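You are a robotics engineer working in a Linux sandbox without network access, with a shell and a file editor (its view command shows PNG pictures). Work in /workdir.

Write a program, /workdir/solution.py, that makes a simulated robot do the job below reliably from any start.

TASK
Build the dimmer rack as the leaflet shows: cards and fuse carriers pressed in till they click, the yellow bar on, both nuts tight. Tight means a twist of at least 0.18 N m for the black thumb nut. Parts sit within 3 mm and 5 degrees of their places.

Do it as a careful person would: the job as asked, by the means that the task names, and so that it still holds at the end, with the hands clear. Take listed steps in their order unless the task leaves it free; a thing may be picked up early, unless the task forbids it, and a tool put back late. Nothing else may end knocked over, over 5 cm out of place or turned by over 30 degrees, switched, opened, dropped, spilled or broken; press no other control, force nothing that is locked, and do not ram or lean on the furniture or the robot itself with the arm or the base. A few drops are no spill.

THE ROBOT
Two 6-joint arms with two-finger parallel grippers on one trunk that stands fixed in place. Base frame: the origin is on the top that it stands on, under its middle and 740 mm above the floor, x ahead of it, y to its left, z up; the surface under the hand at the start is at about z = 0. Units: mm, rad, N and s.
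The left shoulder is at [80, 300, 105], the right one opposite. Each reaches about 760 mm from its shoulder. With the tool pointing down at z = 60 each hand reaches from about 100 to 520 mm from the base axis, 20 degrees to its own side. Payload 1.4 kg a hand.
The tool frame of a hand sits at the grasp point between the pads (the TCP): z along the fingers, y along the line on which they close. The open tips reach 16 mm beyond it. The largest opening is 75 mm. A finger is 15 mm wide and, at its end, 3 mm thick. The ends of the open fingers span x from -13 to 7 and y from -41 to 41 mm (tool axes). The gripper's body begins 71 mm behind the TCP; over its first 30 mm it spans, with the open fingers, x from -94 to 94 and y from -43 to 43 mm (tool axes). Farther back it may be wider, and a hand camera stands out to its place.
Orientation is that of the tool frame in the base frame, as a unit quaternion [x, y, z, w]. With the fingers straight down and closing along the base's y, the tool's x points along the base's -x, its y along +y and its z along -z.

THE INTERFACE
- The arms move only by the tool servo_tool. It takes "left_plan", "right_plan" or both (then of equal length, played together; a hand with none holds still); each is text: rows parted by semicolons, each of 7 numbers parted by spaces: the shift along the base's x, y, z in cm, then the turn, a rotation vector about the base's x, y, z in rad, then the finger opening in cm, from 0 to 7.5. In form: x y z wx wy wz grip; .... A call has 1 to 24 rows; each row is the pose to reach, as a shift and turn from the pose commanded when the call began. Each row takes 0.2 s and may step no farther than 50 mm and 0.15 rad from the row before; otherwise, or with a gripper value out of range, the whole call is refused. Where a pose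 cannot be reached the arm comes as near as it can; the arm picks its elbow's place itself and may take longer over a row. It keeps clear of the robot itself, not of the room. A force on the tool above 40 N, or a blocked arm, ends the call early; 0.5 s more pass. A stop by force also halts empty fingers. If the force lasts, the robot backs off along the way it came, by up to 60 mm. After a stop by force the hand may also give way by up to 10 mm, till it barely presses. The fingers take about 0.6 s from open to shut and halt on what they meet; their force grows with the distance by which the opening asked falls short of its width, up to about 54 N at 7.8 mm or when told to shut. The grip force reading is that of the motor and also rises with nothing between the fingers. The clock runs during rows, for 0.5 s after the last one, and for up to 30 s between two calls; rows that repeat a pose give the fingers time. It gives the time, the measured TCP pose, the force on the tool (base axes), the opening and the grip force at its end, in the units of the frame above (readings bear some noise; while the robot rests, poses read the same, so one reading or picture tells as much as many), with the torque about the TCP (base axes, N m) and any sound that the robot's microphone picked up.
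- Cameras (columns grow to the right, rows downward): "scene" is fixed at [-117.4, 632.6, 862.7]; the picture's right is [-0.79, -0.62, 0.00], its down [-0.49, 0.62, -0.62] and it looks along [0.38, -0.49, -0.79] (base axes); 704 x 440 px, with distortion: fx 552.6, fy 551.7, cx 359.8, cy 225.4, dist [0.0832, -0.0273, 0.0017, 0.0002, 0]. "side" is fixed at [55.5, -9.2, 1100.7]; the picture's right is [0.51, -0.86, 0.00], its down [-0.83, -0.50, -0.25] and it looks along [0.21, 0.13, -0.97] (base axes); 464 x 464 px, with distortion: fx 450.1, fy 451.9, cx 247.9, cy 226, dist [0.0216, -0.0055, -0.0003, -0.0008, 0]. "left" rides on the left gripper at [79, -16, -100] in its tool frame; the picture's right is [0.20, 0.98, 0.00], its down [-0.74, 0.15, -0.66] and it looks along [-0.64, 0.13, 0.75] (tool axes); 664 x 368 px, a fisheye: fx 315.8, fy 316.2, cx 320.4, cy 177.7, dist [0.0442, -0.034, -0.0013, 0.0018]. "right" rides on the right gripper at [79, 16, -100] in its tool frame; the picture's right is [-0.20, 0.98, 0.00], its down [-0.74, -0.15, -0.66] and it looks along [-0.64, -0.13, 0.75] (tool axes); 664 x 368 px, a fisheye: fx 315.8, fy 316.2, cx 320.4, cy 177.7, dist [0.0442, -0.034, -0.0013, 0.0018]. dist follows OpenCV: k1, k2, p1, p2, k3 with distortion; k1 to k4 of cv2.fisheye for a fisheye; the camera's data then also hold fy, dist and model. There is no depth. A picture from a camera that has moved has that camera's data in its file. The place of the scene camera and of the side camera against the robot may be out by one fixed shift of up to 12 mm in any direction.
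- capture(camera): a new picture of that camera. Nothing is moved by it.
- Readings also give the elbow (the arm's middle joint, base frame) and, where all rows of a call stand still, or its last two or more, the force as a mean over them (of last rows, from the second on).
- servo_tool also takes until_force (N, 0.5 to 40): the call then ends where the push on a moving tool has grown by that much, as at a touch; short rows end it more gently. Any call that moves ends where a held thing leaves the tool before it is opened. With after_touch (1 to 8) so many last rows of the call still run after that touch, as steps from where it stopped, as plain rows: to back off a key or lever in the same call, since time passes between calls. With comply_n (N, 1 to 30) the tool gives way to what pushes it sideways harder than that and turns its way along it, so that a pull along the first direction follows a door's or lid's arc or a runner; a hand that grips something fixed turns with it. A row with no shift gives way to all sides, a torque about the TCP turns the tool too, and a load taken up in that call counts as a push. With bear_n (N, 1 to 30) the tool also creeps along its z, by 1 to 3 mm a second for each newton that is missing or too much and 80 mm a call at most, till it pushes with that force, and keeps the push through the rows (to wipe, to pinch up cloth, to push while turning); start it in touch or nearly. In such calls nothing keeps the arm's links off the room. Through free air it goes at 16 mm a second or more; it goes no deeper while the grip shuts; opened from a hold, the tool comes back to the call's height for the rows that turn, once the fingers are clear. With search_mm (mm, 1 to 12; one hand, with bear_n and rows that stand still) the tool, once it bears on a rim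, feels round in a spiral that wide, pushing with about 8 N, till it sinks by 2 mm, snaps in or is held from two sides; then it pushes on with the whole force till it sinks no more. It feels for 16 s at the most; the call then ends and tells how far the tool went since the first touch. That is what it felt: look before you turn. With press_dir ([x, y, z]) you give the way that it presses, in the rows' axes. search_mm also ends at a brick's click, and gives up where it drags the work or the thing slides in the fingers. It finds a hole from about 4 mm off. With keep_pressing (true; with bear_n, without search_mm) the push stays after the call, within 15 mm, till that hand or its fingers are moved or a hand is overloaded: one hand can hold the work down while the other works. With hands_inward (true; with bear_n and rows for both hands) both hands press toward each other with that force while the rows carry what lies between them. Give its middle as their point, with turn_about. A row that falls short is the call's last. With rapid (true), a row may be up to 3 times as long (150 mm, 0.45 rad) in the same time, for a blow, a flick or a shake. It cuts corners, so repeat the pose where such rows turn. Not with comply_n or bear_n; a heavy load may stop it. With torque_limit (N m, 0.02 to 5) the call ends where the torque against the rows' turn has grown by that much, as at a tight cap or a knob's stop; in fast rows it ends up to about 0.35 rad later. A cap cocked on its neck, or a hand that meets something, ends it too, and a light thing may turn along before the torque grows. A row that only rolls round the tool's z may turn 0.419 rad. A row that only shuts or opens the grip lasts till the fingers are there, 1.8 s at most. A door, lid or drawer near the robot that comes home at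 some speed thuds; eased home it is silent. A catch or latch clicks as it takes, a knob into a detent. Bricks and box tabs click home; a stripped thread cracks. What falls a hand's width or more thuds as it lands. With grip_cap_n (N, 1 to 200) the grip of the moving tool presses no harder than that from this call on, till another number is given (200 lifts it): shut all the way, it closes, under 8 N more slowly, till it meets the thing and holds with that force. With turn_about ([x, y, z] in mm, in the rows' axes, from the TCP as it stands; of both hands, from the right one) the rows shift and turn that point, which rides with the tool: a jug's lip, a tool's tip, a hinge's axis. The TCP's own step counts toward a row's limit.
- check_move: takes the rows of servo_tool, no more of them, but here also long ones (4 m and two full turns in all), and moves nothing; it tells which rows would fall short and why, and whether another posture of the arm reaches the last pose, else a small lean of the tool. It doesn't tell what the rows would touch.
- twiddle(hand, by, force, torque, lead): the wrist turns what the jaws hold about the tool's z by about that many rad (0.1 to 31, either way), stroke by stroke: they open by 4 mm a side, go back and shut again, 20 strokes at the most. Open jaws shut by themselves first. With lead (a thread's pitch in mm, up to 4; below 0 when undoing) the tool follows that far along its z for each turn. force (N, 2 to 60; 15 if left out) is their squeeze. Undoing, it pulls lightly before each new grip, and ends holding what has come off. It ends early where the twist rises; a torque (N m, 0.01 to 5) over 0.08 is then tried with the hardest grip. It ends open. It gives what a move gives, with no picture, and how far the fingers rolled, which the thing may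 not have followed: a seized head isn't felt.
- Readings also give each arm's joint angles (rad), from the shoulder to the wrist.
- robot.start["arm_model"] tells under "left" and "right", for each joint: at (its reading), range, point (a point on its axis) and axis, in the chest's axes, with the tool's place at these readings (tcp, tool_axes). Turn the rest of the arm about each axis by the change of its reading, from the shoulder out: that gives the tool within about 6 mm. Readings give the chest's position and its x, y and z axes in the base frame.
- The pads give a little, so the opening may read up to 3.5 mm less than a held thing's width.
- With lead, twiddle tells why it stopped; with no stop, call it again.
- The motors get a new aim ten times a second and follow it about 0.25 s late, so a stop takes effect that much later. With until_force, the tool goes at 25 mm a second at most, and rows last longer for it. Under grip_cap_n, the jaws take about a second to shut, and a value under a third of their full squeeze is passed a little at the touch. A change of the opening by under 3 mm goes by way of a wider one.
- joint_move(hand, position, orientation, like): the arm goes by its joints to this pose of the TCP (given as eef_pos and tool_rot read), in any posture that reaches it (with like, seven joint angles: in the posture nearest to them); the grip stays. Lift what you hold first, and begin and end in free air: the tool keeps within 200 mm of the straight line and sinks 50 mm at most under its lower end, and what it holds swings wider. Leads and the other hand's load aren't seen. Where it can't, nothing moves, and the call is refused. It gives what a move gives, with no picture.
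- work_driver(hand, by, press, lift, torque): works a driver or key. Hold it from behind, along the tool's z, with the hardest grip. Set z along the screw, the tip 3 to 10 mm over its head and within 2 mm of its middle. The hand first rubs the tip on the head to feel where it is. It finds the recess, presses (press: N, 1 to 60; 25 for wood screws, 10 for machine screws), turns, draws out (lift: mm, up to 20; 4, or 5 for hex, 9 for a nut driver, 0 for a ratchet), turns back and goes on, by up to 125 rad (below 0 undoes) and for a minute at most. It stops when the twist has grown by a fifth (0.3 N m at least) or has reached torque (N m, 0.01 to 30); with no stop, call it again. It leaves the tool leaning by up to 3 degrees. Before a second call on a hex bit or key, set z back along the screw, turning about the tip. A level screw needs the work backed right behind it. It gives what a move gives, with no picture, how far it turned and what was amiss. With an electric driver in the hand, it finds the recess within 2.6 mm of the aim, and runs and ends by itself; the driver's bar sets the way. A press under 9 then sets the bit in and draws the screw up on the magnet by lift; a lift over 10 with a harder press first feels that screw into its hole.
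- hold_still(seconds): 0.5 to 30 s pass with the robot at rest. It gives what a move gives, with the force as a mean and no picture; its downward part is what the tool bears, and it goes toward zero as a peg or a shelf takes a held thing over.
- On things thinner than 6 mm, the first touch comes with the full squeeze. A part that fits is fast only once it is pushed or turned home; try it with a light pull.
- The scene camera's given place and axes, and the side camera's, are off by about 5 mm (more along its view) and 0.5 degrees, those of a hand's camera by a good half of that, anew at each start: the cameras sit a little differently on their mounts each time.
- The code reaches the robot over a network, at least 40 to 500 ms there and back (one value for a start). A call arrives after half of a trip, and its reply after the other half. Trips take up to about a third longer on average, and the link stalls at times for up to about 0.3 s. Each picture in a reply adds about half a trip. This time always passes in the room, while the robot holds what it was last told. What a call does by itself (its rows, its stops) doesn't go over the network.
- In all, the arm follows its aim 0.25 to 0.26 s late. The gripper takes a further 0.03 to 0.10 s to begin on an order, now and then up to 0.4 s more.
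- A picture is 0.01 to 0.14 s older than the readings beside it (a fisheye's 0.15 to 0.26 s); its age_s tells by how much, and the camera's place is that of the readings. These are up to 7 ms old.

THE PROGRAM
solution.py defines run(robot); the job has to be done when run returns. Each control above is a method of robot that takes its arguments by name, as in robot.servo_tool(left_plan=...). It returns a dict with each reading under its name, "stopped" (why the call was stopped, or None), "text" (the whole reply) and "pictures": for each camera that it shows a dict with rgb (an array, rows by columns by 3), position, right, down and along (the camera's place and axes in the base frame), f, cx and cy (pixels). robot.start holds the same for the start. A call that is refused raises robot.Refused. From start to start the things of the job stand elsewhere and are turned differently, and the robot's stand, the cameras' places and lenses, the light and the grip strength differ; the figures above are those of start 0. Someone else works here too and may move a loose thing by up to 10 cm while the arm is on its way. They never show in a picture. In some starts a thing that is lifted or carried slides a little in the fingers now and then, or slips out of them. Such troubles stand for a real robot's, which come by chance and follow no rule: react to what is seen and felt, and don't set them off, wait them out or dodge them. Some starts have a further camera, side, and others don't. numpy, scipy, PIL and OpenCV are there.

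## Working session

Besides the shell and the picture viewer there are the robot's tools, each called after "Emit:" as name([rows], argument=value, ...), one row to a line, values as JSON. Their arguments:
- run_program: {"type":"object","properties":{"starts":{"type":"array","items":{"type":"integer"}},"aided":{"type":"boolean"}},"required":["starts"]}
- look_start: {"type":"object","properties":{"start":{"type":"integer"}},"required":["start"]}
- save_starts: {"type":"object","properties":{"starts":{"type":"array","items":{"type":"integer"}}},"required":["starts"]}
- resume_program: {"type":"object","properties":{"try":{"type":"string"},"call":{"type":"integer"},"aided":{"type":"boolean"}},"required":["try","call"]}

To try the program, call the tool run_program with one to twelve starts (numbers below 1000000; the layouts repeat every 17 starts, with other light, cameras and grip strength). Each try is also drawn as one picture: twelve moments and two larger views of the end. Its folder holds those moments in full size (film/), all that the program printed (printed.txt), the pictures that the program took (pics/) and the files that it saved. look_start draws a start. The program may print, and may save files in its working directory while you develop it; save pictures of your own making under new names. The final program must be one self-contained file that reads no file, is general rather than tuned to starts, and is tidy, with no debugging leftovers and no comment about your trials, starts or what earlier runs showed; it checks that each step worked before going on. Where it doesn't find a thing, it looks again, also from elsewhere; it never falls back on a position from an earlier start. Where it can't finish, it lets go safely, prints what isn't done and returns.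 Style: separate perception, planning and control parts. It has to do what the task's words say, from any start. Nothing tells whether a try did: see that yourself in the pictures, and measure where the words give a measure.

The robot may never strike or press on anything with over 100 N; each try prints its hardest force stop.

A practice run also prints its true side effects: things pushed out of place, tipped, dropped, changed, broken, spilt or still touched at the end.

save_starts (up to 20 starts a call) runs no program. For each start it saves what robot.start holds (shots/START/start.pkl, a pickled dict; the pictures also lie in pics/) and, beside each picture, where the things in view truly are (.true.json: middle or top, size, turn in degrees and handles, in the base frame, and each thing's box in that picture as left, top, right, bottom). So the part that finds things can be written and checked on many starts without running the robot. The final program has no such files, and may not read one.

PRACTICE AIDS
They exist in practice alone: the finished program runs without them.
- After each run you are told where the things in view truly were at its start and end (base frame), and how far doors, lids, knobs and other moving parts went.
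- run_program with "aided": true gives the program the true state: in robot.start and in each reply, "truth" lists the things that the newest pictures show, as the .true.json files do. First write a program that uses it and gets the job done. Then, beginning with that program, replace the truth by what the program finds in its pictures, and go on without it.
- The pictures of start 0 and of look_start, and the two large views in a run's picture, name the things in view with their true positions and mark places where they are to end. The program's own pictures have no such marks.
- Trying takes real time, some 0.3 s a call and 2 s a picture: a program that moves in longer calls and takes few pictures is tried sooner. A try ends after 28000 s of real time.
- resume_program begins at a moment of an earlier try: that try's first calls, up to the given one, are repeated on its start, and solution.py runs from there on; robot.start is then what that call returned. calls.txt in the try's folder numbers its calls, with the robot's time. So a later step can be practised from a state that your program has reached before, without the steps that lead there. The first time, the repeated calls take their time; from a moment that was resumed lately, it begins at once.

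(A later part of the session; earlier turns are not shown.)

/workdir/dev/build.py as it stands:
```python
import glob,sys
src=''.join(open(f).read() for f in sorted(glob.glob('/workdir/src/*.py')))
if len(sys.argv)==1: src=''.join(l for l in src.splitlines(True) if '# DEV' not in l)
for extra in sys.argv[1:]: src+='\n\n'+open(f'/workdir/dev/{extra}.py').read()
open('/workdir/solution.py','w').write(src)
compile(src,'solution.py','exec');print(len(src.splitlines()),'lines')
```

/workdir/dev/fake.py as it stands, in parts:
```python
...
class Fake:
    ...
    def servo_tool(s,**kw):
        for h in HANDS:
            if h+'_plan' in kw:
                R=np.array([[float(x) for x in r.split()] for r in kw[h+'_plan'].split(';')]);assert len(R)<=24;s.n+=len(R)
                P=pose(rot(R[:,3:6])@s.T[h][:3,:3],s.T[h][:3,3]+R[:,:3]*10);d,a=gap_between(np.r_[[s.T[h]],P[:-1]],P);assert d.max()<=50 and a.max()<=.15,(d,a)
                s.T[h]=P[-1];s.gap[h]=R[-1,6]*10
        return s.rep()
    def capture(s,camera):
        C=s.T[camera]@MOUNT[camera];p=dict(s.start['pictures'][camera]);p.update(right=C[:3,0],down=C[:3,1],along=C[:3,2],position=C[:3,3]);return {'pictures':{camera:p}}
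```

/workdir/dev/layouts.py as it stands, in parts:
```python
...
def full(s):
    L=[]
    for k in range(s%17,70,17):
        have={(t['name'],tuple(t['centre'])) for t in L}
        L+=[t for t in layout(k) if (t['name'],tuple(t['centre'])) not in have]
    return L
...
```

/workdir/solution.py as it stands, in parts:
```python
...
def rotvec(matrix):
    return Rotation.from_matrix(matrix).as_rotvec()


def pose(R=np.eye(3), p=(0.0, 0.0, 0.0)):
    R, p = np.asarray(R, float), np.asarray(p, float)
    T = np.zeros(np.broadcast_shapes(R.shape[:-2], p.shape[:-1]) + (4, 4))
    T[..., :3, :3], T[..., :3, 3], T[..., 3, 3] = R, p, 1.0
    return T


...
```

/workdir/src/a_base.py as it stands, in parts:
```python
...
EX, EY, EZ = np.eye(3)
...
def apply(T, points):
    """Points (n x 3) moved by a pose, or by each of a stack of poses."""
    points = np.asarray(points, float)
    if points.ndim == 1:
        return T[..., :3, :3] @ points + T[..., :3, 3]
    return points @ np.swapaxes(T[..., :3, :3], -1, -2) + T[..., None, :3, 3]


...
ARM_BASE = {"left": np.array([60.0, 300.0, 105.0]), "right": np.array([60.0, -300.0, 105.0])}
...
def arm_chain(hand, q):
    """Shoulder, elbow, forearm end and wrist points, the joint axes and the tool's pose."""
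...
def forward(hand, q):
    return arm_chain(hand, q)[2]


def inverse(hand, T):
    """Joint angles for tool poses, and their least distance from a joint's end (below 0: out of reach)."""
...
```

View /workdir/start0/pics/000_scene.png

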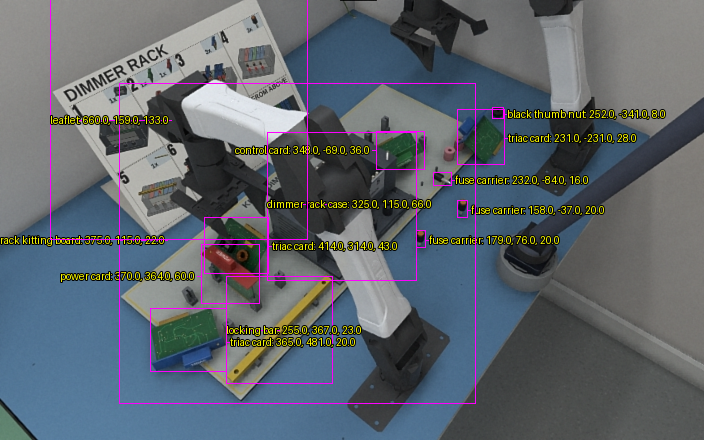

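```bash
cd /workdir; grep -n "PLACE" runs/009_start2/dev.txt; sed -n '/PLACE card 3/,/PLACE card 1/p' runs/009_start2/dev.txt | cut -c1-330 | tail -75; sed -n 95,110p runs/009_start2/calls.txt | cut -c1-200
```

```text
53:[141 c47 v18 cpu25] PLACE card 3
160:[286 c107 v33 cpu29] PLACE card 1
291:[444 c181 v50 cpu34] PLACE card 2
397:[571 c243 v65 cpu38] PLACE card 4
503:[717 c303 v80 cpu44] PLACE card 5
590:[856 c348 v90 cpu63] PLACE fuse carrier 1
675:[959 c392 v102 cpu69] PLACE fuse carrier 2
870:[1281 c517 v142 cpu98] PLACE fuse carrier 3
949:[1484 c591 v174 cpu129] PLACE bar
1374:[1857 c837 v222 cpu166] PLACE nut 1
1451:[2005 c879 v231 cpu170] PLACE nut 2
[192 c66 v22 cpu27]     servo_tool right {'right_plan': 3} t 167.2 F [-0.5, -0.9, -0.2] gap 27.4 0.0  
[192 c66 v22 cpu27]          settle [0.93 1.08 0.57] [ 0.2   0.22 -0.16 -0.25 -0.16  0.25]
[193 c67 v22 cpu27]     servo_tool right {'right_plan': 3} t 168.5 F [0.5, 0.2, 0.1] gap 27.4 0.0  
[196 c68 v22 cpu27]     servo_tool right {'right_plan': 6, 'until_force': 12} t 170.5 F [0.2, -0.2, 0.2] gap 27.4 0.0  
[196 c68 v22 cpu27]          settle [-0.03 -1.04  3.41] [-0.3  -0.36 -0.37  0.23  0.28 -0.43]
[197 c69 v22 cpu27]     servo_tool right {'right_plan': 3} t 171.8 F [0.5, -0.1, 0.7] gap 27.4 0.1  
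[197 c69 v22 cpu27]          settle [ 1.43  0.27 -0.43] [-0.14  0.27 -0.02 -0.2   0.04  0.  ]
[199 c70 v22 cpu27]     servo_tool right {'right_plan': 3} t 173.1 F [-0.6, -0.5, 0.8] gap 27.4 0.0  
[199 c70 v22 cpu27]          settle [ 0.81  0.69 -0.31] [ 0.07  0.22 -0.02 -0.22 -0.05  0.06]
[200 c71 v22 cpu27]     servo_tool right {'right_plan': 3} t 174.5 F [-0.5, -1.3, -0.9] gap 27.4 0.0  
[202 c72 v22 cpu27]     servo_tool right {'right_plan': 2} t 175.9 F [0.7, -0.1, -0.1] gap 11.2 59.3  
[202 c72 v22 cpu27]       gripped control card width 11.2 gap 11.2 off [-0.24  0.03  0.44  0.01  0.01  0.01]
[204 c73 v22 cpu27]     servo_tool left {'left_plan': 2} t 177.2 F [-0.5, -0.2, 1.0] gap 18.5 0.0  
[206 c74 v22 cpu27]     servo_tool left {'left_plan': 6} t 179.2 F [0.1, 0.7, -0.7] gap 18.5 0.0  
[208 c75 v23 cpu27]       look right share 0.76 off [-1.08 -0.72 -0.85  0.02 -0.12  0.01]
[208 c75 v23 cpu27]       locate control card gain 1.87 share 0.69 cells 851 by [ 0.11 -0.55 -1.07 -0.03 -0.15  0.21]
[208 c75 v23 cpu27]       again  control card gain 1.94 share 0.77 cells 931 by [-0.25 -0.48 -1.76  0.42  0.57  0.16]
[208 c75 v23 cpu27]   route control card [-209.16  -81.82  191.37] held right fit cost 0.1 w11@[12.  1. 91.] z[ 0.9 -0.  -0.5] x[-0.5 -0.  -0.9] False [-20.64   0.81 117.79]
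[213 c76 v23 cpu27]     servo_tool left {'left_plan': 18} t 184.2 F [0.4, -0.1, 0.1] gap 18.5 0.1  
[218 c77 v23 cpu27]     servo_tool right {'right_plan': 16} t 188.1 F [0.1, -0.8, -0.8] gap 10.9 59.2  
[223 c78 v23 cpu28]     servo_tool left {'left_plan': 14} t 191.9 F [0.3, -0.4, 0.7] gap 75.0 0.0  
[225 c79 v24 cpu28]       look left share 0.89 off [ 0.71  0.4  -1.62  0.02  0.41  0.18]
[226 c80 v25 cpu28]       look right share 0.85 off [-0.57 -2.72 -1.42  0.17  0.1  -0.28]
[227 c80 v25 cpu28]       locate control card gain 1.75 share 0.82 cells 4896 by [-1.55  0.57 -0.88 -0.36 -0.07  0.03]
[228 c81 v25 cpu28]     servo_tool right {'right_plan': 3} t 194.1 F [-0.3, 1.1, -0.5] gap 10.9 59.1  
[228 c81 v25 cpu28]          settle [-1.78  0.37 -1.9 ] [ 0.18  0.46 -0.63  1.31  0.06  0.65]
[230 c82 v25 cpu28]     servo_tool right {'right_plan': 3} t 195.5 F [0.3, 0.4, 0.1] gap 10.9 59.1  
[230 c82 v25 cpu28]          settle [-0.36  0.52 -2.97] [-0.05  0.27  0.03  0.18  0.4   0.1 ]
[232 c83 v25 cpu28]     servo_tool right {'right_plan': 3} t 196.8 F [-0.1, 0.4, -0.9] gap 10.9 59.2  
[232 c83 v25 cpu28]          settle [ 0.9   0.24 -1.54] [-0.06  0.26  0.03 -0.2  -0.09 -0.04]
[234 c84 v25 cpu28]     servo_tool right {'right_plan': 3} t 198.2 F [0.1, 0.2, -1.1] gap 10.9 59.5  
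[234 c84 v25 cpu28]          settle [ 0.47  0.22 -0.81] [ 0.02  0.06  0.21 -0.39 -0.16 -0.1 ]
[236 c85 v25 cpu28]     servo_tool right {'right_plan': 3} t 199.5 F [-0.4, 1.1, -1.6] gap 10.9 59.3  
[238 c86 v26 cpu28]       look right share 0.85 off [-0.71 -0.62 -1.14  0.1   0.32 -0.08]
[240 c87 v27 cpu28]       look left share 0.87 off [ 0.68  0.48 -1.36  0.06  0.33  0.07]
[240 c87 v27 cpu28]       locate control card gain 1.66 share 0.84 cells 5099 by [-0.7   0.27  0.16 -0.46 -0.15  0.16]
[240 c87 v27 cpu28]       lined up [ 0.51 -1.63  4.61 -0.15 -0.55  0.2 ]
[242 c88 v27 cpu28]     servo_tool right {'right_plan': 3} t 201.7 F [0.5, 1.3, -0.8] gap 10.9 58.5  
[242 c88 v27 cpu28]          settle [ 0.21 -1.29  4.51] [-0.02 -0.41 -0.25  0.18 -0.24 -0.33]
[244 c89 v27 cpu28]     servo_tool right {'right_plan': 3} t 203.0 F [0.9, 0.0, -0.2] gap 10.9 58.8  
[244 c89 v27 cpu28]          settle [ 0.25 -0.25  1.55] [-0.1  -0.36  0.26 -0.44  0.2  -0.25]
[246 c90 v27 cpu28]     servo_tool right {'right_plan': 3} t 204.4 F [0.1, -0.4, -1.5] gap 10.9 58.4  
[246 c90 v27 cpu28]          settle [-0.74 -0.48  1.  ] [ 0.05 -0.04 -0.29  0.58 -0.03  0.2 ]
[248 c91 v27 cpu28]     servo_tool right {'right_plan': 3} t 205.7 F [-0.2, 0.5, -0.1] gap 10.9 59.3  
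[248 c91 v27 cpu28]          settle [-0.43 -0.78  0.91] [-0.02 -0.07 -0.21  0.49  0.01  0.12]
[249 c92 v27 cpu28]     servo_tool right {'right_plan': 3} t 207.0 F [-0.1, -0.3, 0.0] gap 10.9 59.2  
[251 c93 v28 cpu28]       look right share 0.78 off [-1.06 -0.55 -0.39  0.09  0.29  0.01]
[253 c94 v29 cpu28]       look left share 0.89 off [-0.09  0.03 -0.56 -0.01  0.27  0.13]
[253 c94 v29 cpu29]       locate control card gain 1.75 share 0.83 cells 5038 by [-0.43  0.07  0.04 -0.17 -0.04  0.1 ]
[253 c94 v29 cpu29]       lined up [ 0.04 -0.88 -2.15 -0.2  -0.2   0.19]
[253 c94 v29 cpu29]          settle [-0.3  -0.52 -2.12] [ 0.06 -0.23  0.89 -0.91 -0.12 -0.42]
[255 c95 v29 cpu29]     servo_tool right {'right_plan': 3} t 209.2 F [0.2, -1.3, -0.3] gap 10.9 59.1  
[255 c95 v29 cpu29]          settle [-0.7  -0.25  0.74] [ 0.01 -0.2   0.03  0.13  0.16 -0.01]
[257 c96 v29 cpu29]     servo_tool right {'right_plan': 3} t 210.6 F [-0.7, -0.8, -0.3] gap 10.9 58.9  
[257 c96 v29 cpu29]          settle [ 0.22 -0.16  0.35] [-0.1  -0.1   0.03 -0.07  0.23 -0.14]
[259 c97 v29 cpu29]     servo_tool right {'right_plan': 3} t 211.9 F [-0.9, -0.3, -0.4] gap 10.9 59.0  
[259 c97 v29 cpu29]          settle [-0.19  0.37 -0.23] [ 0.06  0.18 -0.25  0.32 -0.06  0.21]
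[260 c98 v29 cpu29]     servo_tool right {'right_plan': 3} t 213.3 F [0.3, -0.3, -0.2] gap 10.9 58.9  
[263 c99 v29 cpu29]     servo_tool right {'right_plan': 6, 'until_force': 10} t 215.2 F [-0.3, 0.0, 2.5] gap 10.9 59.1  
[263 c99 v29 cpu29]       down 58.0 [ 0.61  0.83 63.08 -0.05  0.08 -0.09] 0]]
[269 c100 v29 cpu29]     servo_tool right {'right_plan': 14, 'until_force': 15} t 218.8 F [0.0, 0.3, 0.3] gap 10.9 59.3  
[269 c100 v29 cpu29]       down 10 [-0.17  0.97 12.16 -0.15  0.1  -0.15] 0]]
[273 c101 v29 cpu29]     servo_tool right {'right_plan': 6, 'until_force': 35} t 220.7 F [-2.4, -1.6, 4.0] gap 10.9 58.8  
[273 c101 v29 cpu29]       down -4 [ 0.76  0.39  5.88 -0.05 -0.41 -0.1 ] 0]]
[276 c102 v30 cpu29]       look right share 0.66 off [ 0.78  0.86 -0.53  0.27 -0.21 -0.15]
[278 c103 v31 cpu29]       look left share 0.88 off [-0.21 -0.08 -0.46 -0.01  0.18  0.08]
[278 c103 v31 cpu29]       locate control card gain 1.63 share 0.74 cells 1997 by [ 0.42 -0.36  0.66  0.04  0.15 -0.05]
[278 c103 v31 cpu29]       ended at [ 1.06 -0.14  6.83 -0.03 -0.35 -0.27]
[280 c104 v31 cpu29]     servo_tool right {'right_plan': 2} t 223.0 F [0.5, -0.6, 0.3] gap 17.1 0.1  
[282 c105 v31 cpu29]     servo_tool right {'right_plan': 5} t 224.8 F [0.3, 0.1, -1.7] gap 17.1 0.1  
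[284 c106 v32 cpu29]       look right share 0.72 off [-1.41 -0.18  0.36 -0.02  0.18 -0.  ]
[286 c107 v33 cpu29]       look left share 0.89 off [-0.36 -0.14 -0.01 -0.01  0.15  0.07]
[286 c107 v33 cpu29]       locate control card gain 1.63 share 0.83 cells 2210 by [ 0.06 -0.53 -0.32 -0.59  0.31  0.07]
[286 c107 v33 cpu29]       released [ 0.85 -1.19  6.51 -0.62 -0.04 -0.2 ]
[286 c107 v33 cpu29] PLACE card 1
95 209.2 s servo_tool
96 210.6 s servo_tool
97 211.9 s servo_tool
98 213.3 s servo_tool
99 215.2 s servo_tool
100 218.8 s servo_tool
101 220.7 s servo_tool
102 220.9 s capture
103 221.4 s capture
104 223.0 s servo_tool
105 224.8 s servo_tool
106 225.0 s capture
107 225.4 s capture
108 230.1 s servo_tool
109 234.8 s servo_tool
110 235.1 s capture
```

```bash
cd /workdir; cat > dev/ex4.py <<'EOF'
np.set_printoptions(precision=2,suppress=True,linewidth=200)
def run(robot):
    f=open('dev.txt','w')
    h='right'
    def show(tag,r):
        T=pose(Rotation.from_quat(r[h+'_tool_rot']).as_matrix(),r[h+'_eef_pos'])
        tr=[(t['name'][:7],t['centre'],t.get('tilt')) for t in r.get('truth',[]) if 'control' in t['name']]
        odd={k:v for k,v in r.items() if not k.startswith(('left_','right_','chest')) and k not in('pictures','text','truth','time','stopped')}
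        print(tag,'t',r['time'],'d',T[:3,3]-T0[:3,3],np.degrees(rotvec(T[:3,:3]@T0[:3,:3].T)),'F',r[h+'_force'],r.get(h+'_mean force'),'M',r[h+'_ft_torque'],'gap',r[h+'_finger_gap'],r['stopped'],odd,tr,file=f,flush=True)
        print('     ',r['text'].split('chest axes')[-1][55:].replace('\n',' | '),file=f,flush=True)
    r=robot.start;T0=pose(Rotation.from_quat(r[h+'_tool_rot']).as_matrix(),r[h+'_eef_pos'])
    show('start',r)
    still=lambda n:';'.join(['0 0 0 0 0 0 0']*n)
    for b in (8,14,20,26,30,30):
        r=robot.servo_tool(right_plan=still(12),bear_n=b,press_dir=[0,0,-1]);show('bear %d'%b,r)
        r=robot.hold_still(seconds=0.5);show('   after',r)
    robot.capture(camera='left');robot.capture(camera='right')
EOF
python3 dev/build.py ex4; sed -i 's/^def log.*//' solution.py
```

```text
2022 lines
```

Emit:
resume_program(try="009_start2", call=101, aided=true)

```text
start 2: the program ran to its end; ended at 247 s after 14 calls; force stops 1, the hardest at 40 N; side effects: rack control is still touched; picture: runs/012_start2/film.png
truly, at the start (base frame, mm): locking bar middle [255.0, 267.0, 23.0], turned -90.0 degrees; power card middle [216.0, 77.0, 31.0], turned -22.0 degrees; triac card middle [407.0, 346.0, 37.0], turned -85.0 degrees; control card middle [207.0, -129.0, 18.0], turned 16.0 degrees; triac card middle [472.0, -183.0, 20.0], turned -164.0 degrees; triac card middle [516.0, 230.0, 19.0], turned 129.0 degrees; fuse carrier middle [285.0, -377.0, 20.0], turned 73.0 degrees; fuse carrier middle [290.0, -426.0, 20.0], turned 15.0 degrees; fuse carrier middle [341.0, -385.0, 20.0], turned -118.0 degrees; black thumb nut middle [454.0, 105.0, 16.0], turned -25.0 degrees; black thumb nut middle [287.0, -139.0, 16.0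], turned 27.0 degrees; dimmer rack case middle [325.0, 15.0, 66.0], turned -90.0 degrees; rack kitting board middle [375.0, 15.0, 22.0], turned -90.0 degrees; leaflet middle [668.0, 88.0, 133.0], turned -86.0 degrees; scrap tray middle [245.0, 695.0, 13.0], turned -92.0 degrees
truly, at the end (base frame, mm): locking bar middle [255.0, 267.0, 23.0], turned -90.0 degrees; power card middle [205.0, 85.0, 19.0], turned -4.0 degrees; triac card middle [407.0, 346.0, 37.0], turned -84.0 degrees; control card middle [353.0, 16.0, 72.0], turned -91.0 degrees; triac card middle [473.0, -183.0, 20.0], turned -164.0 degrees; triac card middle [516.0, 230.0, 19.0], turned 119.0 degrees; fuse carrier middle [285.0, -377.0, 20.0], turned 73.0 degrees; fuse carrier middle [290.0, -426.0, 20.0], turned 15.0 degrees; fuse carrier middle [341.0, -385.0, 20.0], turned -118.0 degrees; black thumb nut middle [454.0, 105.0, 16.0], turned -25.0 degrees; black thumb nut middle [287.0, -139.0, 16.0], turned 27.0 degrees; dimmer rack case middle [326.0, 16.0, 66.0], turned -90.0 degrees; rack kitting board middle [375.0, 15.0, 22.0], turned -90.0 degrees; leaflet middle [668.0, 88.0, 133.0], turned -86.0 degrees
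```

```bash
cd /workdir; cat runs/012_start2/dev.txt | cut -c1-400
```

```text
start t 220.7 d [0. 0. 0.] [0. 0. 0.] F [-1.4, -0.1, 4.1] None M [-0.13, 0.24, 0.03] gap 10.9 None {"right joints allow a turn about the tool's z of": [1.222, -2.793], 'arm_model': {'left': {'at': [0.00646, 0.45029, 0.0, 1.27723, 1.43117, 1.56312, 0.00698], 'range': [[-2.58309, 3.01942], [-1.53589, 2.05949], [0.0, 0.0], [0.03491, 3.05433], [-1.53589, 1.53589], [0.03491, 3.10669], [-2.05949, 2.0594
      
bear 8 t 223.9 d [-0.1  0.2 -1.3] [ 0.2  -0.92  0.13] F [-3.0, -1.2, 5.5] [-3.85, -0.74, 6.69] M [-0.14, 0.31, 0.03] gap 11.2 None {"right joints allow a turn about the tool's z of": [1.222, -2.793]} [('control', [351.0, 15.0, 78.0], 1)]
      1.0]]
   after t 225.1 d [-0.1  0.2 -1.2] [ 0.2  -1.08  0.14] F [-3.1, -2.3, 6.6] [-2.87, -1.26, 6.37] M [-0.15, 0.33, 0.06] gap 11.2 None {} [('control', [351.0, 15.0, 78.0], 1)]
      1.0]]
bear 14 t 228.2 d [ 1.2  1.1 -3.6] [ 0.25 -2.93  0.08] F [-6.5, -1.1, 10.7] [-7.05, -2.04, 11.49] M [-0.25, 0.32, 0.07] gap 11.2 None {"right joints allow a turn about the tool's z of": [1.222, -2.793]} [('control', [352.0, 15.0, 77.0], 0)]
      1.0]]
   after t 229.5 d [ 1.2  1.1 -3.7] [ 0.25 -2.93  0.08] F [-7.7, -2.7, 11.1] [-6.02, -2.04, 10.12] M [-0.25, 0.34, 0.04] gap 11.2 None {} [('control', [352.0, 15.0, 77.0], 0)]
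      1.0]]
bear 20 t 232.7 d [ 1.7  2.2 -9.5] [-0.16 -5.25 -0.1 ] F [-12.3, -4.7, 15.7] [-12.43, -3.81, 16.39] M [-0.34, 0.15, 0.16] gap 11.2 None {"right joints allow a turn about the tool's z of": [1.222, -2.793], 'heard': 'snap'} [('control', [352.0, 15.0, 72.0], 0)]
      1.0]] | heard: snap
   after t 233.9 d [ 1.7  2.2 -9.5] [-0.04 -5.35 -0.3 ] F [-11.1, -3.8, 16.5] [-11.4, -4.05, 15.33] M [-0.34, 0.18, 0.18] gap 11.2 None {} [('control', [352.0, 15.0, 72.0], 0)]
      1.0]]
bear 26 t 237.0 d [  2.9   3.  -15. ] [-0.68 -8.26 -0.98] F [-17.0, -7.6, 21.5] [-17.24, -6.61, 21.88] M [-0.31, 0.26, 0.4] gap 11.2 None {"right joints allow a turn about the tool's z of": [1.222, -2.793]} [('control', [352.0, 16.0, 72.0], 0)]
      1.0]]
   after t 238.3 d [  3.    2.9 -15. ] [-0.68 -8.26 -0.98] F [-17.1, -7.6, 21.8] [-16.99, -7.36, 21.64] M [-0.37, 0.31, 0.38] gap 11.2 None {} [('control', [353.0, 16.0, 72.0], 0)]
      1.0]]
bear 30 t 240.8 d [ 2.8  2.3 -8.3] [ -0.82 -11.06  -1.39] F [0.4, -1.2, -0.2] [-22.25, -9.22, 26.8] M [0.01, -0.19, 0.31] gap 11.2 stopped in row 10 (right hand): the force on the tool passed its limit at 40 N (the readings are from after the stop); the commanded pose is now the measured one {"right joints allow a turn about the tool's z of": [1.396, -2.793], 'stops so far': '1, the hardest at 40 
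      tops so far: 1, the hardest at 40 N | stopped in row 10 (right hand): the force on the tool passed its limit at 40 N (the readings are from after the stop); the commanded pose is now the measured one
   after t 242.0 d [ 2.8  2.4 -8.4] [ -0.72 -11.06  -1.34] F [-1.6, -2.8, 2.6] [-1.3, -2.26, 1.84] M [0.02, 0.07, 0.36] gap 11.2 None {'stops so far': '1, the hardest at 40 N'} [('control', [352.0, 15.0, 72.0], 0)]
      tops so far: 1, the hardest at 40 N
bear 30 t 245.1 d [  4.5   5.  -16.2] [ -1.59 -16.98  -3.01] F [-14.7, -9.4, 21.7] [-11.23, -6.79, 16.04] M [-0.27, 0.44, 1.32] gap 11.8 None {"right joints allow a turn about the tool's z of": [1.396, -2.793], 'stops so far': '1, the hardest at 40 N'} [('control', [353.0, 16.0, 72.0], 0)]
      1.0]] | stops so far: 1, the hardest at 40 N
   after t 246.3 d [  4.5   5.  -16.1] [ -1.53 -16.99  -3.11] F [-13.7, -10.0, 20.4] [-14.19, -9.82, 21.5] M [-0.31, 0.48, 1.32] gap 11.8 None {'stops so far': '1, the hardest at 40 N'} [('control', [353.0, 16.0, 72.0], 0)]
      1.0]] | stops so far: 1, the hardest at 40 N
```

```bash
cd /workdir; cat > dev/exlib.py <<'EOF'
np.set_printoptions(precision=2,suppress=True,linewidth=200)
K=np.array([80,80,80,10,10,10.])
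class X:
    def __init__(s,robot,h,name):
        s.robot,s.h,s.name=robot,h,name;s.f=open('dev.txt','w');s.r=robot.start;s.T0=s.T=s.aim=s.pose();s.open=0
    def pose(s): return pose(Rotation.from_quat(s.r[s.h+'_tool_rot']).as_matrix(),s.r[s.h+'_eef_pos'])
    @property
    def q(s): return inverse(s.h,s.T)[0]
    def show(s,tag):
        r,h=s.r,s.h;T=s.T=s.pose()
        tr=[(t['centre'],t.get('yaw'),t.get('tilt')) for t in r.get('truth',[]) if s.name in t['name'] and np.linalg.norm(np.array(t['centre'])-T[:3,3])<130]
        odd={k:v for k,v in r.items() if not k.startswith(('left_','right_','chest')) and k not in('pictures','text','truth','time','stopped','arm_model') and 'allow' not in k}
        print(tag,'t',r['time'],'d',T[:3,3]-s.T0[:3,3],np.degrees(rotvec(T[:3,:3]@s.T0[:3,:3].T)),'F',r[h+'_force'],r.get(h+'_mean force'),'M',r[h+'_ft_torque'],'gap',r[h+'_finger_gap'],r['stopped'] or '',odd or '',tr,file=s.f,flush=True)
    def log(s,*a): print(*a,file=s.f,flush=True)
    def send(s,rows,tag,**kw):
        rows=np.array(rows)
        n=np.c_[(rows[:,:3,3]-s.aim[:3,3])/10,rotvec(rows[:,:3,:3]@s.aim[:3,:3].T),np.full(len(rows),s.open/10)]
        s.r=s.robot.servo_tool(**{s.h+'_plan':';'.join(' '.join('%.4f'%v for v in row) for row in n)},**kw);s.aim=rows[-1];s.show(tag)
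    def goq(s,q,n,tag,rest=2,**kw):
        q0=inverse(s.h,s.aim)[0];qs=np.r_[np.linspace(q0,q,n+1)[1:],np.tile(q,(rest,1))]
        s.send(forward(s.h,qs),tag,**kw)
    def give(s,q,force,point,torque=np.zeros(3)):
        p,axes,tool=arm_chain(s.h,q);piv=np.array([ARM_BASE[s.h],p[0],p[1],p[2],p[3],p[3]])
        return ((np.cross(apply(tool,point)-piv,force)/1000+torque)*axes).sum(-1)/K
    def resync(s):
        F=np.array(s.r.get(s.h+'_mean force') or s.r[s.h+'_force']);M=np.array(s.r[s.h+'_ft_torque'])
        s.aim=forward(s.h,s.q+s.give(s.q,-F,np.zeros(3),-M))
EOF
cat > dev/ex4.py <<'EOF'
def run(robot):
    x=X(robot,'right','control');x.show('start');x.r=robot.hold_still(seconds=1);x.show('still');x.resync()
    x.log('q',x.q,'aim',inverse('right',x.aim)[0],x.aim[:3,3]-x.T[:3,3])
    for F in (4,8,12,14,16,18,20,24,28,32,20,10,0):
        dq=x.give(x.q,-F*EZ,np.array([0,0,9.]))
        x.goq(x.q+dq,4,'F %d'%F,3);x.log('      ',dq,x.aim[:3,3]-x.T[:3,3])
        if x.r['stopped']: x.resync()
    robot.capture(camera='left');robot.capture(camera='right')
EOF
python3 dev/build.py exlib ex4; grep -n "down\|released\|ended at" runs/009_start2/dev.txt runs/009_start12/dev.txt | cut -c1-150 | tail -70
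```

```text
2042 lines
runs/009_start2/dev.txt:145:[263 c99 v29 cpu29]       down 58.0 [ 0.61  0.83 63.08 -0.05  0.08 -0.09] 0]]
runs/009_start2/dev.txt:147:[269 c100 v29 cpu29]       down 10 [-0.17  0.97 12.16 -0.15  0.1  -0.15] 0]]
runs/009_start2/dev.txt:149:[273 c101 v29 cpu29]       down -4 [ 0.76  0.39  5.88 -0.05 -0.41 -0.1 ] 0]]
runs/009_start2/dev.txt:153:[278 c103 v31 cpu29]       ended at [ 1.06 -0.14  6.83 -0.03 -0.35 -0.27]
runs/009_start2/dev.txt:159:[286 c107 v33 cpu29]       released [ 0.85 -1.19  6.51 -0.62 -0.04 -0.2 ]
runs/009_start2/dev.txt:275:[422 c173 v46 cpu33]       down 58.0 [ 0.27  0.78 62.88  0.16 -0.2  -0.  ] 0]]
runs/009_start2/dev.txt:277:[429 c174 v46 cpu33]       down 10 [ 0.34  0.19 12.23 -0.23 -0.34 -0.24] 0]]
runs/009_start2/dev.txt:279:[433 c175 v46 cpu33]       down -4 [ 0.19  0.86  6.03 -0.13 -0.43 -0.18] 0]]
runs/009_start2/dev.txt:283:[437 c177 v48 cpu34]       ended at [-0.05  0.02  6.79 -0.58 -0.63 -0.86]
runs/009_start2/dev.txt:290:[444 c181 v50 cpu34]       released [-0.32 -0.2   6.72 -0.2  -0.49 -0.8 ]
runs/009_start2/dev.txt:382:[552 c235 v61 cpu38]       down 58.0 [-0.57  0.6  57.56 -0.04  0.19 -0.17] 0]]
runs/009_start2/dev.txt:384:[558 c236 v61 cpu38]       down 10 [-0.63  0.79 10.28  0.11  0.19 -0.23] 0]]
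runs/009_start2/dev.txt:386:[561 c237 v61 cpu38]       down -4 [-0.    1.31  6.65  0.69 -0.32 -0.15] 0]]
runs/009_start2/dev.txt:390:[564 c239 v63 cpu38]       ended at [ 0.72  0.27  6.64  0.25 -0.77 -0.25]
runs/009_start2/dev.txt:396:[571 c243 v65 cpu38]       released [ 0.6  -2.06  5.91 -1.2  -0.18 -0.11]
runs/009_start2/dev.txt:488:[692 c295 v76 cpu44]       down 58.0 [-1.43 -1.21 58.62  0.07  0.25 -0.17] 0]]
runs/009_start2/dev.txt:490:[699 c296 v76 cpu44]       down 10 [-1.03 -0.11 11.31  0.14  0.25 -0.02] 0]]
runs/009_start2/dev.txt:492:[704 c297 v76 cpu44]       down -4 [-0.7  -1.08  5.8  -0.53 -0.27 -0.18] 0]]
runs/009_start2/dev.txt:496:[708 c299 v78 cpu44]       ended at [ 0.15 -0.17  6.32 -0.28 -0.5  -0.12]
runs/009_start2/dev.txt:502:[717 c303 v80 cpu44]       released [ 0.23  0.62  6.28  0.16  0.04 -0.21]
runs/009_start2/dev.txt:577:[839 c342 v88 cpu63]       down 58.0 [-0.12  0.78 57.2  -0.23  0.44  0.12] 0]]
runs/009_start2/dev.txt:579:[844 c343 v88 cpu63]       down 10 [-0.57  1.81 11.03  0.14  0.08  0.13] 0]]
runs/009_start2/dev.txt:581:[848 c344 v88 cpu63]       down -4 [ 0.26  1.7   4.49  0.14 -0.24  0.12] 0]]
runs/009_start2/dev.txt:584:[850 c345 v89 cpu63]       ended at [-0.23 -0.98  4.73 -0.55 -0.05 -0.3 ]
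runs/009_start2/dev.txt:589:[856 c348 v90 cpu63]       released [-0.33 -1.31  4.82 -0.58  0.05  0.11]
runs/009_start2/dev.txt:662:[947 c386 v98 cpu68]       down -4 [-0.32  1.07  6.5  -0.28  0.37 -0.09] 0]]
runs/009_start2/dev.txt:667:[951 c388 v100 cpu68]       ended at [-0.18  0.48  6.59  0.39  1.24 -0.2 ]
runs/009_start2/dev.txt:674:[959 c392 v102 cpu69]       released [-0.5   0.27  6.72  0.23  0.11 -0.24]
runs/009_start2/dev.txt:856:[1269 c511 v138 cpu98]       down -4 [ 5.78 -1.98 20.46 -1.17 -1.79  0.02] 0.0, 1.0]]
runs/009_start2/dev.txt:862:[1273 c513 v140 cpu98]       ended at [ 6.38 -2.15 20.09 -2.51 -1.48 -0.22]
runs/009_start2/dev.txt:869:[1281 c517 v142 cpu98]       released [ 1.8  -1.08  3.08 -0.75 -3.55 -0.12]
runs/009_start2/dev.txt:1441:[1933 c875 v230 cpu170]       down [-0.1   0.3  -1.91  0.04 -0.12  0.19] [-0.85  0.05  0.17  1.32  0.13  1.8 ]
runs/009_start2/dev.txt:1515:[2073 c915 v239 cpu172]       down [ 0.7  -0.21  2.09  0.08 -0.73  0.15] [ 0.55  0.17  0.01  1.44 -0.02  1.85]
runs/009_start12/dev.txt:143:[285 c98 v29 cpu28]       down 58.0 [-0.33 -0.45 61.38 -0.33 -0.26  0.02] 0]]
runs/009_start12/dev.txt:145:[292 c99 v29 cpu28]       down 10 [ 0.54 -0.01 14.48 -0.29 -0.26  0.18] 0]]
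runs/009_start12/dev.txt:147:[296 c100 v29 cpu28]       down -4 [ 1.7  -0.14  8.08 -0.53 -1.01  0.33] 0]]
runs/009_start12/dev.txt:152:[301 c102 v31 cpu28]       ended at [ 0.58  0.25  7.52 -0.71 -0.85  0.06]
runs/009_start12/dev.txt:159:[310 c106 v33 cpu29]       released [ 1.1   0.18  7.44  0.05  0.02 -0.26]
runs/009_start12/dev.txt:285:[503 c177 v52 cpu42]       down 58.0 [ 1.07  0.68 70.48  1.03 -0.56  0.05] 0.0, 1.0]]
runs/009_start12/dev.txt:287:[509 c178 v52 cpu42]       down 10 [ 4.23 -1.66 67.31  2.34 -2.94 -0.22] 0]]
runs/009_start12/dev.txt:292:[514 c180 v54 cpu42]       ended at [ 3.26 -2.22 66.2   1.85 -2.32 -0.81]
runs/009_start12/dev.txt:299:[521 c184 v56 cpu42]       released [-31.45 -12.56  46.02 -21.94  30.15 -10.88]
runs/009_start12/dev.txt:445:[693 c268 v71 cpu46]       down 58.0 [ 0.16 -0.26 53.74 -0.47  0.27  0.17] 0]]
runs/009_start12/dev.txt:447:[700 c269 v71 cpu46]       down 10 [ 1.55 -0.39  9.1  -0.25  0.05 -0.1 ] 0]]
runs/009_start12/dev.txt:449:[704 c270 v71 cpu46]       down -4 [ 1.66  0.29  5.43  0.38 -0.56  0.16] 0]]
runs/009_start12/dev.txt:453:[709 c272 v73 cpu46]       ended at [ 0.02 -1.17  5.75 -0.26 -0.03 -0.05]
runs/009_start12/dev.txt:459:[718 c276 v75 cpu46]       released [ 0.7  -1.27  6.23 -1.   -0.42  0.08]
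runs/009_start12/dev.txt:573:[866 c341 v88 cpu50]       down 58.0 [-0.14  0.61 56.02 -0.18  0.16  0.34] 0]]
runs/009_start12/dev.txt:575:[872 c342 v88 cpu50]       down 10 [-0.19  0.61 10.41 -0.19  0.15  0.34] 0]]
runs/009_start12/dev.txt:577:[876 c343 v88 cpu50]       down -4 [ 1.12  0.64  6.09  0.17 -0.35  0.37] 0.0, 1.0]]
runs/009_start12/dev.txt:581:[880 c345 v90 cpu50]       ended at [ 1.01 -1.36  5.71 -0.71 -0.42  0.27]
runs/009_start12/dev.txt:587:[888 c349 v92 cpu50]       released [ 0.54 -1.87  5.96 -1.35 -0.23  0.3 ]
runs/009_start12/dev.txt:659:[983 c386 v100 cpu55]       down -4 [-0.51  0.85  5.9   0.12 -0.3   0.3 ] 0.0, 1.0]]
runs/009_start12/dev.txt:664:[988 c388 v102 cpu55]       ended at [ 0.03  0.07  7.08  0.21 -0.32  0.19]
runs/009_start12/dev.txt:671:[995 c392 v104 cpu56]       released [-0.15 -0.19  7.16 -0.64  0.66  0.06]
runs/009_start12/dev.txt:742:[1083 c428 v112 cpu60]       down -4 [-0.85  0.63  6.08 -0.21 -0.11  0.07] 0.0, 1.0]]
runs/009_start12/dev.txt:747:[1088 c430 v114 cpu60]       ended at [-0.07 -0.58  6.63 -0.49 -0.93  0.13]
runs/009_start12/dev.txt:754:[1096 c434 v116 cpu61]       released [-0.48 -0.06  6.65  1.48 -0.46  0.13]
runs/009_start12/dev.txt:899:[1269 c514 v136 cpu71]       down -4 [-1.39  2.54 20.88  1.83  1.22 -0.04] 0.0, 1.0]]
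runs/009_start12/dev.txt:904:[1273 c516 v138 cpu72]       ended at [-1.6   2.68 20.75  1.97  1.2   0.03]
runs/009_start12/dev.txt:911:[1280 c520 v140 cpu72]       released [-1.6   2.68 20.75  1.97  1.2   0.03]
runs/009_start12/dev.txt:1423:[1807 c818 v200 cpu125]       down [ 0.26 -0.24  2.86  0.21 -0.53 -0.05] [-0.44  0.11  0.08  1.42 -0.06 -1.73]
runs/009_start12/dev.txt:1499:[1906 c859 v209 cpu126]       down [ 0.07  0.48 -2.39  0.23  0.08  0.07] [ 0.87  0.16 -0.    1.4  -0.02 -1.75]
```

Emit:
resume_program(try="009_start2", call=101, aided=true)

```text
start 2: the program ran to its end; ended at 251 s after 16 calls; force stops 1, the hardest at 48 N; side effects: rack control is still touched; picture: runs/013_start2/film.png
truly, at the start (base frame, mm): locking bar middle [255.0, 267.0, 23.0], turned -90.0 degrees; power card middle [216.0, 77.0, 31.0], turned -22.0 degrees; triac card middle [407.0, 346.0, 37.0], turned -85.0 degrees; control card middle [207.0, -129.0, 18.0], turned 16.0 degrees; triac card middle [472.0, -183.0, 20.0], turned -164.0 degrees; triac card middle [516.0, 230.0, 19.0], turned 129.0 degrees; fuse carrier middle [285.0, -377.0, 20.0], turned 73.0 degrees; fuse carrier middle [290.0, -426.0, 20.0], turned 15.0 degrees; fuse carrier middle [341.0, -385.0, 20.0], turned -118.0 degrees; black thumb nut middle [454.0, 105.0, 16.0], turned -25.0 degrees; black thumb nut middle [287.0, -139.0, 16.0], turned 27.0 degrees; dimmer rack case middle [325.0, 15.0, 66.0], turned -90.0 degrees; rack kitting board middle [375.0, 15.0, 22.0], turned -90.0 degrees; leaflet middle [668.0, 88.0, 133.0], turned -86.0 degrees; scrap tray middle [245.0, 695.0, 13.0], turned -92.0 degrees
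truly, at the end (base frame, mm): locking bar middle [255.0, 267.0, 23.0], turned -90.0 degrees; power card middle [193.0, 83.0, 13.0], turned 0.0 degrees; triac card middle [407.0, 346.0, 37.0], turned -84.0 degrees; control card middle [355.0, 16.0, 75.0], turned -90.0 degrees; triac card middle [473.0, -182.0, 20.0], turned -164.0 degrees; triac card middle [516.0, 230.0, 19.0], turned 114.0 degrees; fuse carrier middle [285.0, -377.0, 20.0], turned 73.0 degrees; fuse carrier middle [290.0, -426.0, 20.0], turned 15.0 degrees; fuse carrier middle [341.0, -385.0, 20.0], turned -118.0 degrees; black thumb nut middle [455.0, 105.0, 16.0], turned -25.0 degrees; black thumb nut middle [288.0, -139.0, 16.0], turned 27.0 degrees; dimmer rack case middle [328.0, 16.0, 70.0], turned -90.0 degrees; rack kitting board middle [376.0, 15.0, 22.0], turned -90.0 degrees; leaflet middle [668.0, 88.0, 133.0], turned -86.0 degrees
```

```bash
cd /workdir; cat runs/013_start2/dev.txt | cut -c1-400
```

```text
start t 220.7 d [0. 0. 0.] [0. 0. 0.] F [-1.4, -0.1, 4.1] None M [-0.13, 0.24, 0.03] gap 10.9   [([351.0, 15.0, 79.0], -90.0, 0)]
still t 222.4 d [0. 0. 0.] [0. 0. 0.] F [-1.3, -1.0, 5.0] [-1.56, -0.41, 3.86] M [-0.08, 0.24, 0.01] gap 10.9   [([351.0, 15.0, 79.0], -90.0, 0)]
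q [ 1.04  0.2   0.31  0.39 -0.85  0.7 ] aim [ 1.04  0.21  0.32  0.39 -0.84  0.71] [ -0.81  -1.73 -11.29]
F 4 t 224.6 d [-1.  -0.2 -0.5] [ 0.03 -0.15  0.42] F [-0.7, 0.2, 3.6] [-0.07, 0.29, 3.48] M [-0.14, 0.0, -0.09] gap 10.9   [([351.0, 15.0, 78.0], -90.0, 1)]
       [0.   0.02 0.02 0.04 0.04 0.  ] [ -8.18  -6.14 -20.23]
F 8 t 226.7 d [-1.9  0.5 -1.3] [ 0.1  -0.23  0.99] F [1.7, 1.6, 7.2] [0.22, 2.33, 8.35] M [-0.24, 0.08, -0.24] gap 11.2   [([351.0, 15.0, 78.0], -90.0, 1)]
       [0.   0.04 0.03 0.09 0.07 0.  ] [-18.34 -14.86 -39.74]
F 12 t 228.8 d [-2.7  0.  -3.6] [-0.21 -0.13  1.07] F [1.0, 1.4, 10.0] [0.96, 1.59, 10.49] M [-0.2, -0.01, -0.25] gap 11.2   [([351.0, 15.0, 76.0], -90.0, 1)]
       [0.   0.06 0.05 0.13 0.1  0.  ] [-29.41 -23.11 -57.09]
F 14 t 231.0 d [-2.9 -0.8 -4.6] [-0.27 -0.23  1.17] F [1.3, 2.4, 11.5] [1.07, 2.01, 11.73] M [-0.27, 0.04, -0.32] gap 11.2   [([351.0, 15.0, 76.0], -90.0, 1)]
       [0.   0.07 0.06 0.15 0.12 0.  ] [-35.75 -27.7  -66.77]
F 16 t 233.1 d [-3.3 -1.  -8.6] [-0.28  0.13  1.42] F [1.9, 2.9, 13.6] [2.95, 3.23, 12.68] M [-0.36, 0.16, -0.39] gap 11.2  {'heard': 'snap'} [([351.0, 15.0, 72.0], -90.0, 0)]
       [0.   0.08 0.07 0.17 0.14 0.  ] [-41.53 -33.67 -72.17]
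F 18 t 235.2 d [-3.1 -1.6 -9.4] [-0.44  0.13  1.46] F [1.5, 1.3, 16.4] [1.36, 0.92, 16.86] M [-0.18, 0.27, -0.2] gap 11.2   [([351.0, 15.0, 72.0], -90.0, 0)]
       [0.   0.09 0.08 0.19 0.16 0.  ] [-48.71 -39.46 -82.99]
F 20 t 237.4 d [ -3.9  -3.1 -11.4] [-0.69  0.23  1.45] F [2.3, 1.8, 19.2] [2.02, 1.86, 18.47] M [-0.36, 0.21, -0.35] gap 11.2   [([351.0, 15.0, 72.0], -90.0, 0)]
       [0.   0.1  0.09 0.22 0.17 0.  ] [-54.07 -44.27 -89.3 ]
F 24 t 239.6 d [ -3.8  -4.2 -14.7] [-0.85  0.13  1.49] F [1.9, 2.7, 21.9] [1.74, 3.4, 22.6] M [-0.44, 0.19, -0.4] gap 11.2   [([351.0, 15.0, 72.0], -90.0, 0)]
       [0.   0.12 0.1  0.26 0.21 0.01] [ -68.02  -56.49 -101.26]
F 28 t 242.2 d [-0.8 -0.1 -6.6] [ 1.21 -1.31  1.37] F [0.6, 2.9, -1.1] [2.81, 3.04, 26.18] M [-0.14, 0.06, -0.29] gap 11.2 stopped in row 7 (right hand): the arm was blocked; the commanded pose is now the measured one {'stops so far': 1, 'stopped in row 7 (right hand)': 'the arm was blocked; the commanded pose is now the measured one'} [([351.0, 15.0, 72.0], -90.0, 0)]
       [0.   0.14 0.12 0.3  0.24 0.01] [ -84.82  -74.83 -124.65]
F 32 t 244.3 d [-2.6  0.4 -7.2] [ 1.18 -0.65  0.95] F [3.8, 1.2, 3.5] [3.97, 1.26, 3.59] M [-0.43, -0.28, 0.13] gap 11.2  {'stops so far': 1} [([351.0, 15.0, 72.0], -90.0, 0)]
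       [0.   0.16 0.14 0.37 0.27 0.  ] [ -94.71  -88.95 -132.11]
F 20 t 246.6 d [ 0.9  2.9 -7.3] [-1.33 -3.09 -0.16] F [-10.2, -9.5, 3.2] [-11.65, -10.16, 3.76] M [0.49, 0.23, 0.06] gap 11.2  {'stops so far': 1} [([351.0, 15.0, 72.0], -90.0, 1)]
       [0.   0.1  0.09 0.22 0.17 0.  ] [-58.54 -49.7  -93.03]
F 10 t 248.7 d [20.5  7.3 -2.4] [ -8.95 -10.91  -0.59] F [-21.4, -20.2, 2.1] [-22.29, -20.72, 1.86] M [0.95, 0.56, 1.02] gap 13.7  {'stops so far': 1} [([362.0, 16.0, 80.0], -90.0, 9)]
       [0.   0.05 0.04 0.11 0.09 0.  ] [-43.09 -21.88 -55.42]
F 0 t 249.8 d [12.1  4.8 -2.6] [-13.38 -11.48   0.9 ] F [-6.6, -4.5, 1.6] None M [0.5, 0.16, 0.5] gap 13.7 stopped in row 2 (right hand): the force on the tool passed its limit at 48 N (the readings are from after the stop); the commanded pose is now the measured one {'stops so far': '2, the hardest at 48 N', 'stopped in row 2 (right hand)': 'the force on the tool passed its limit at 48 N (the rea
       [0. 0. 0. 0. 0. 0.] [8.4 2.5 0.2]
```

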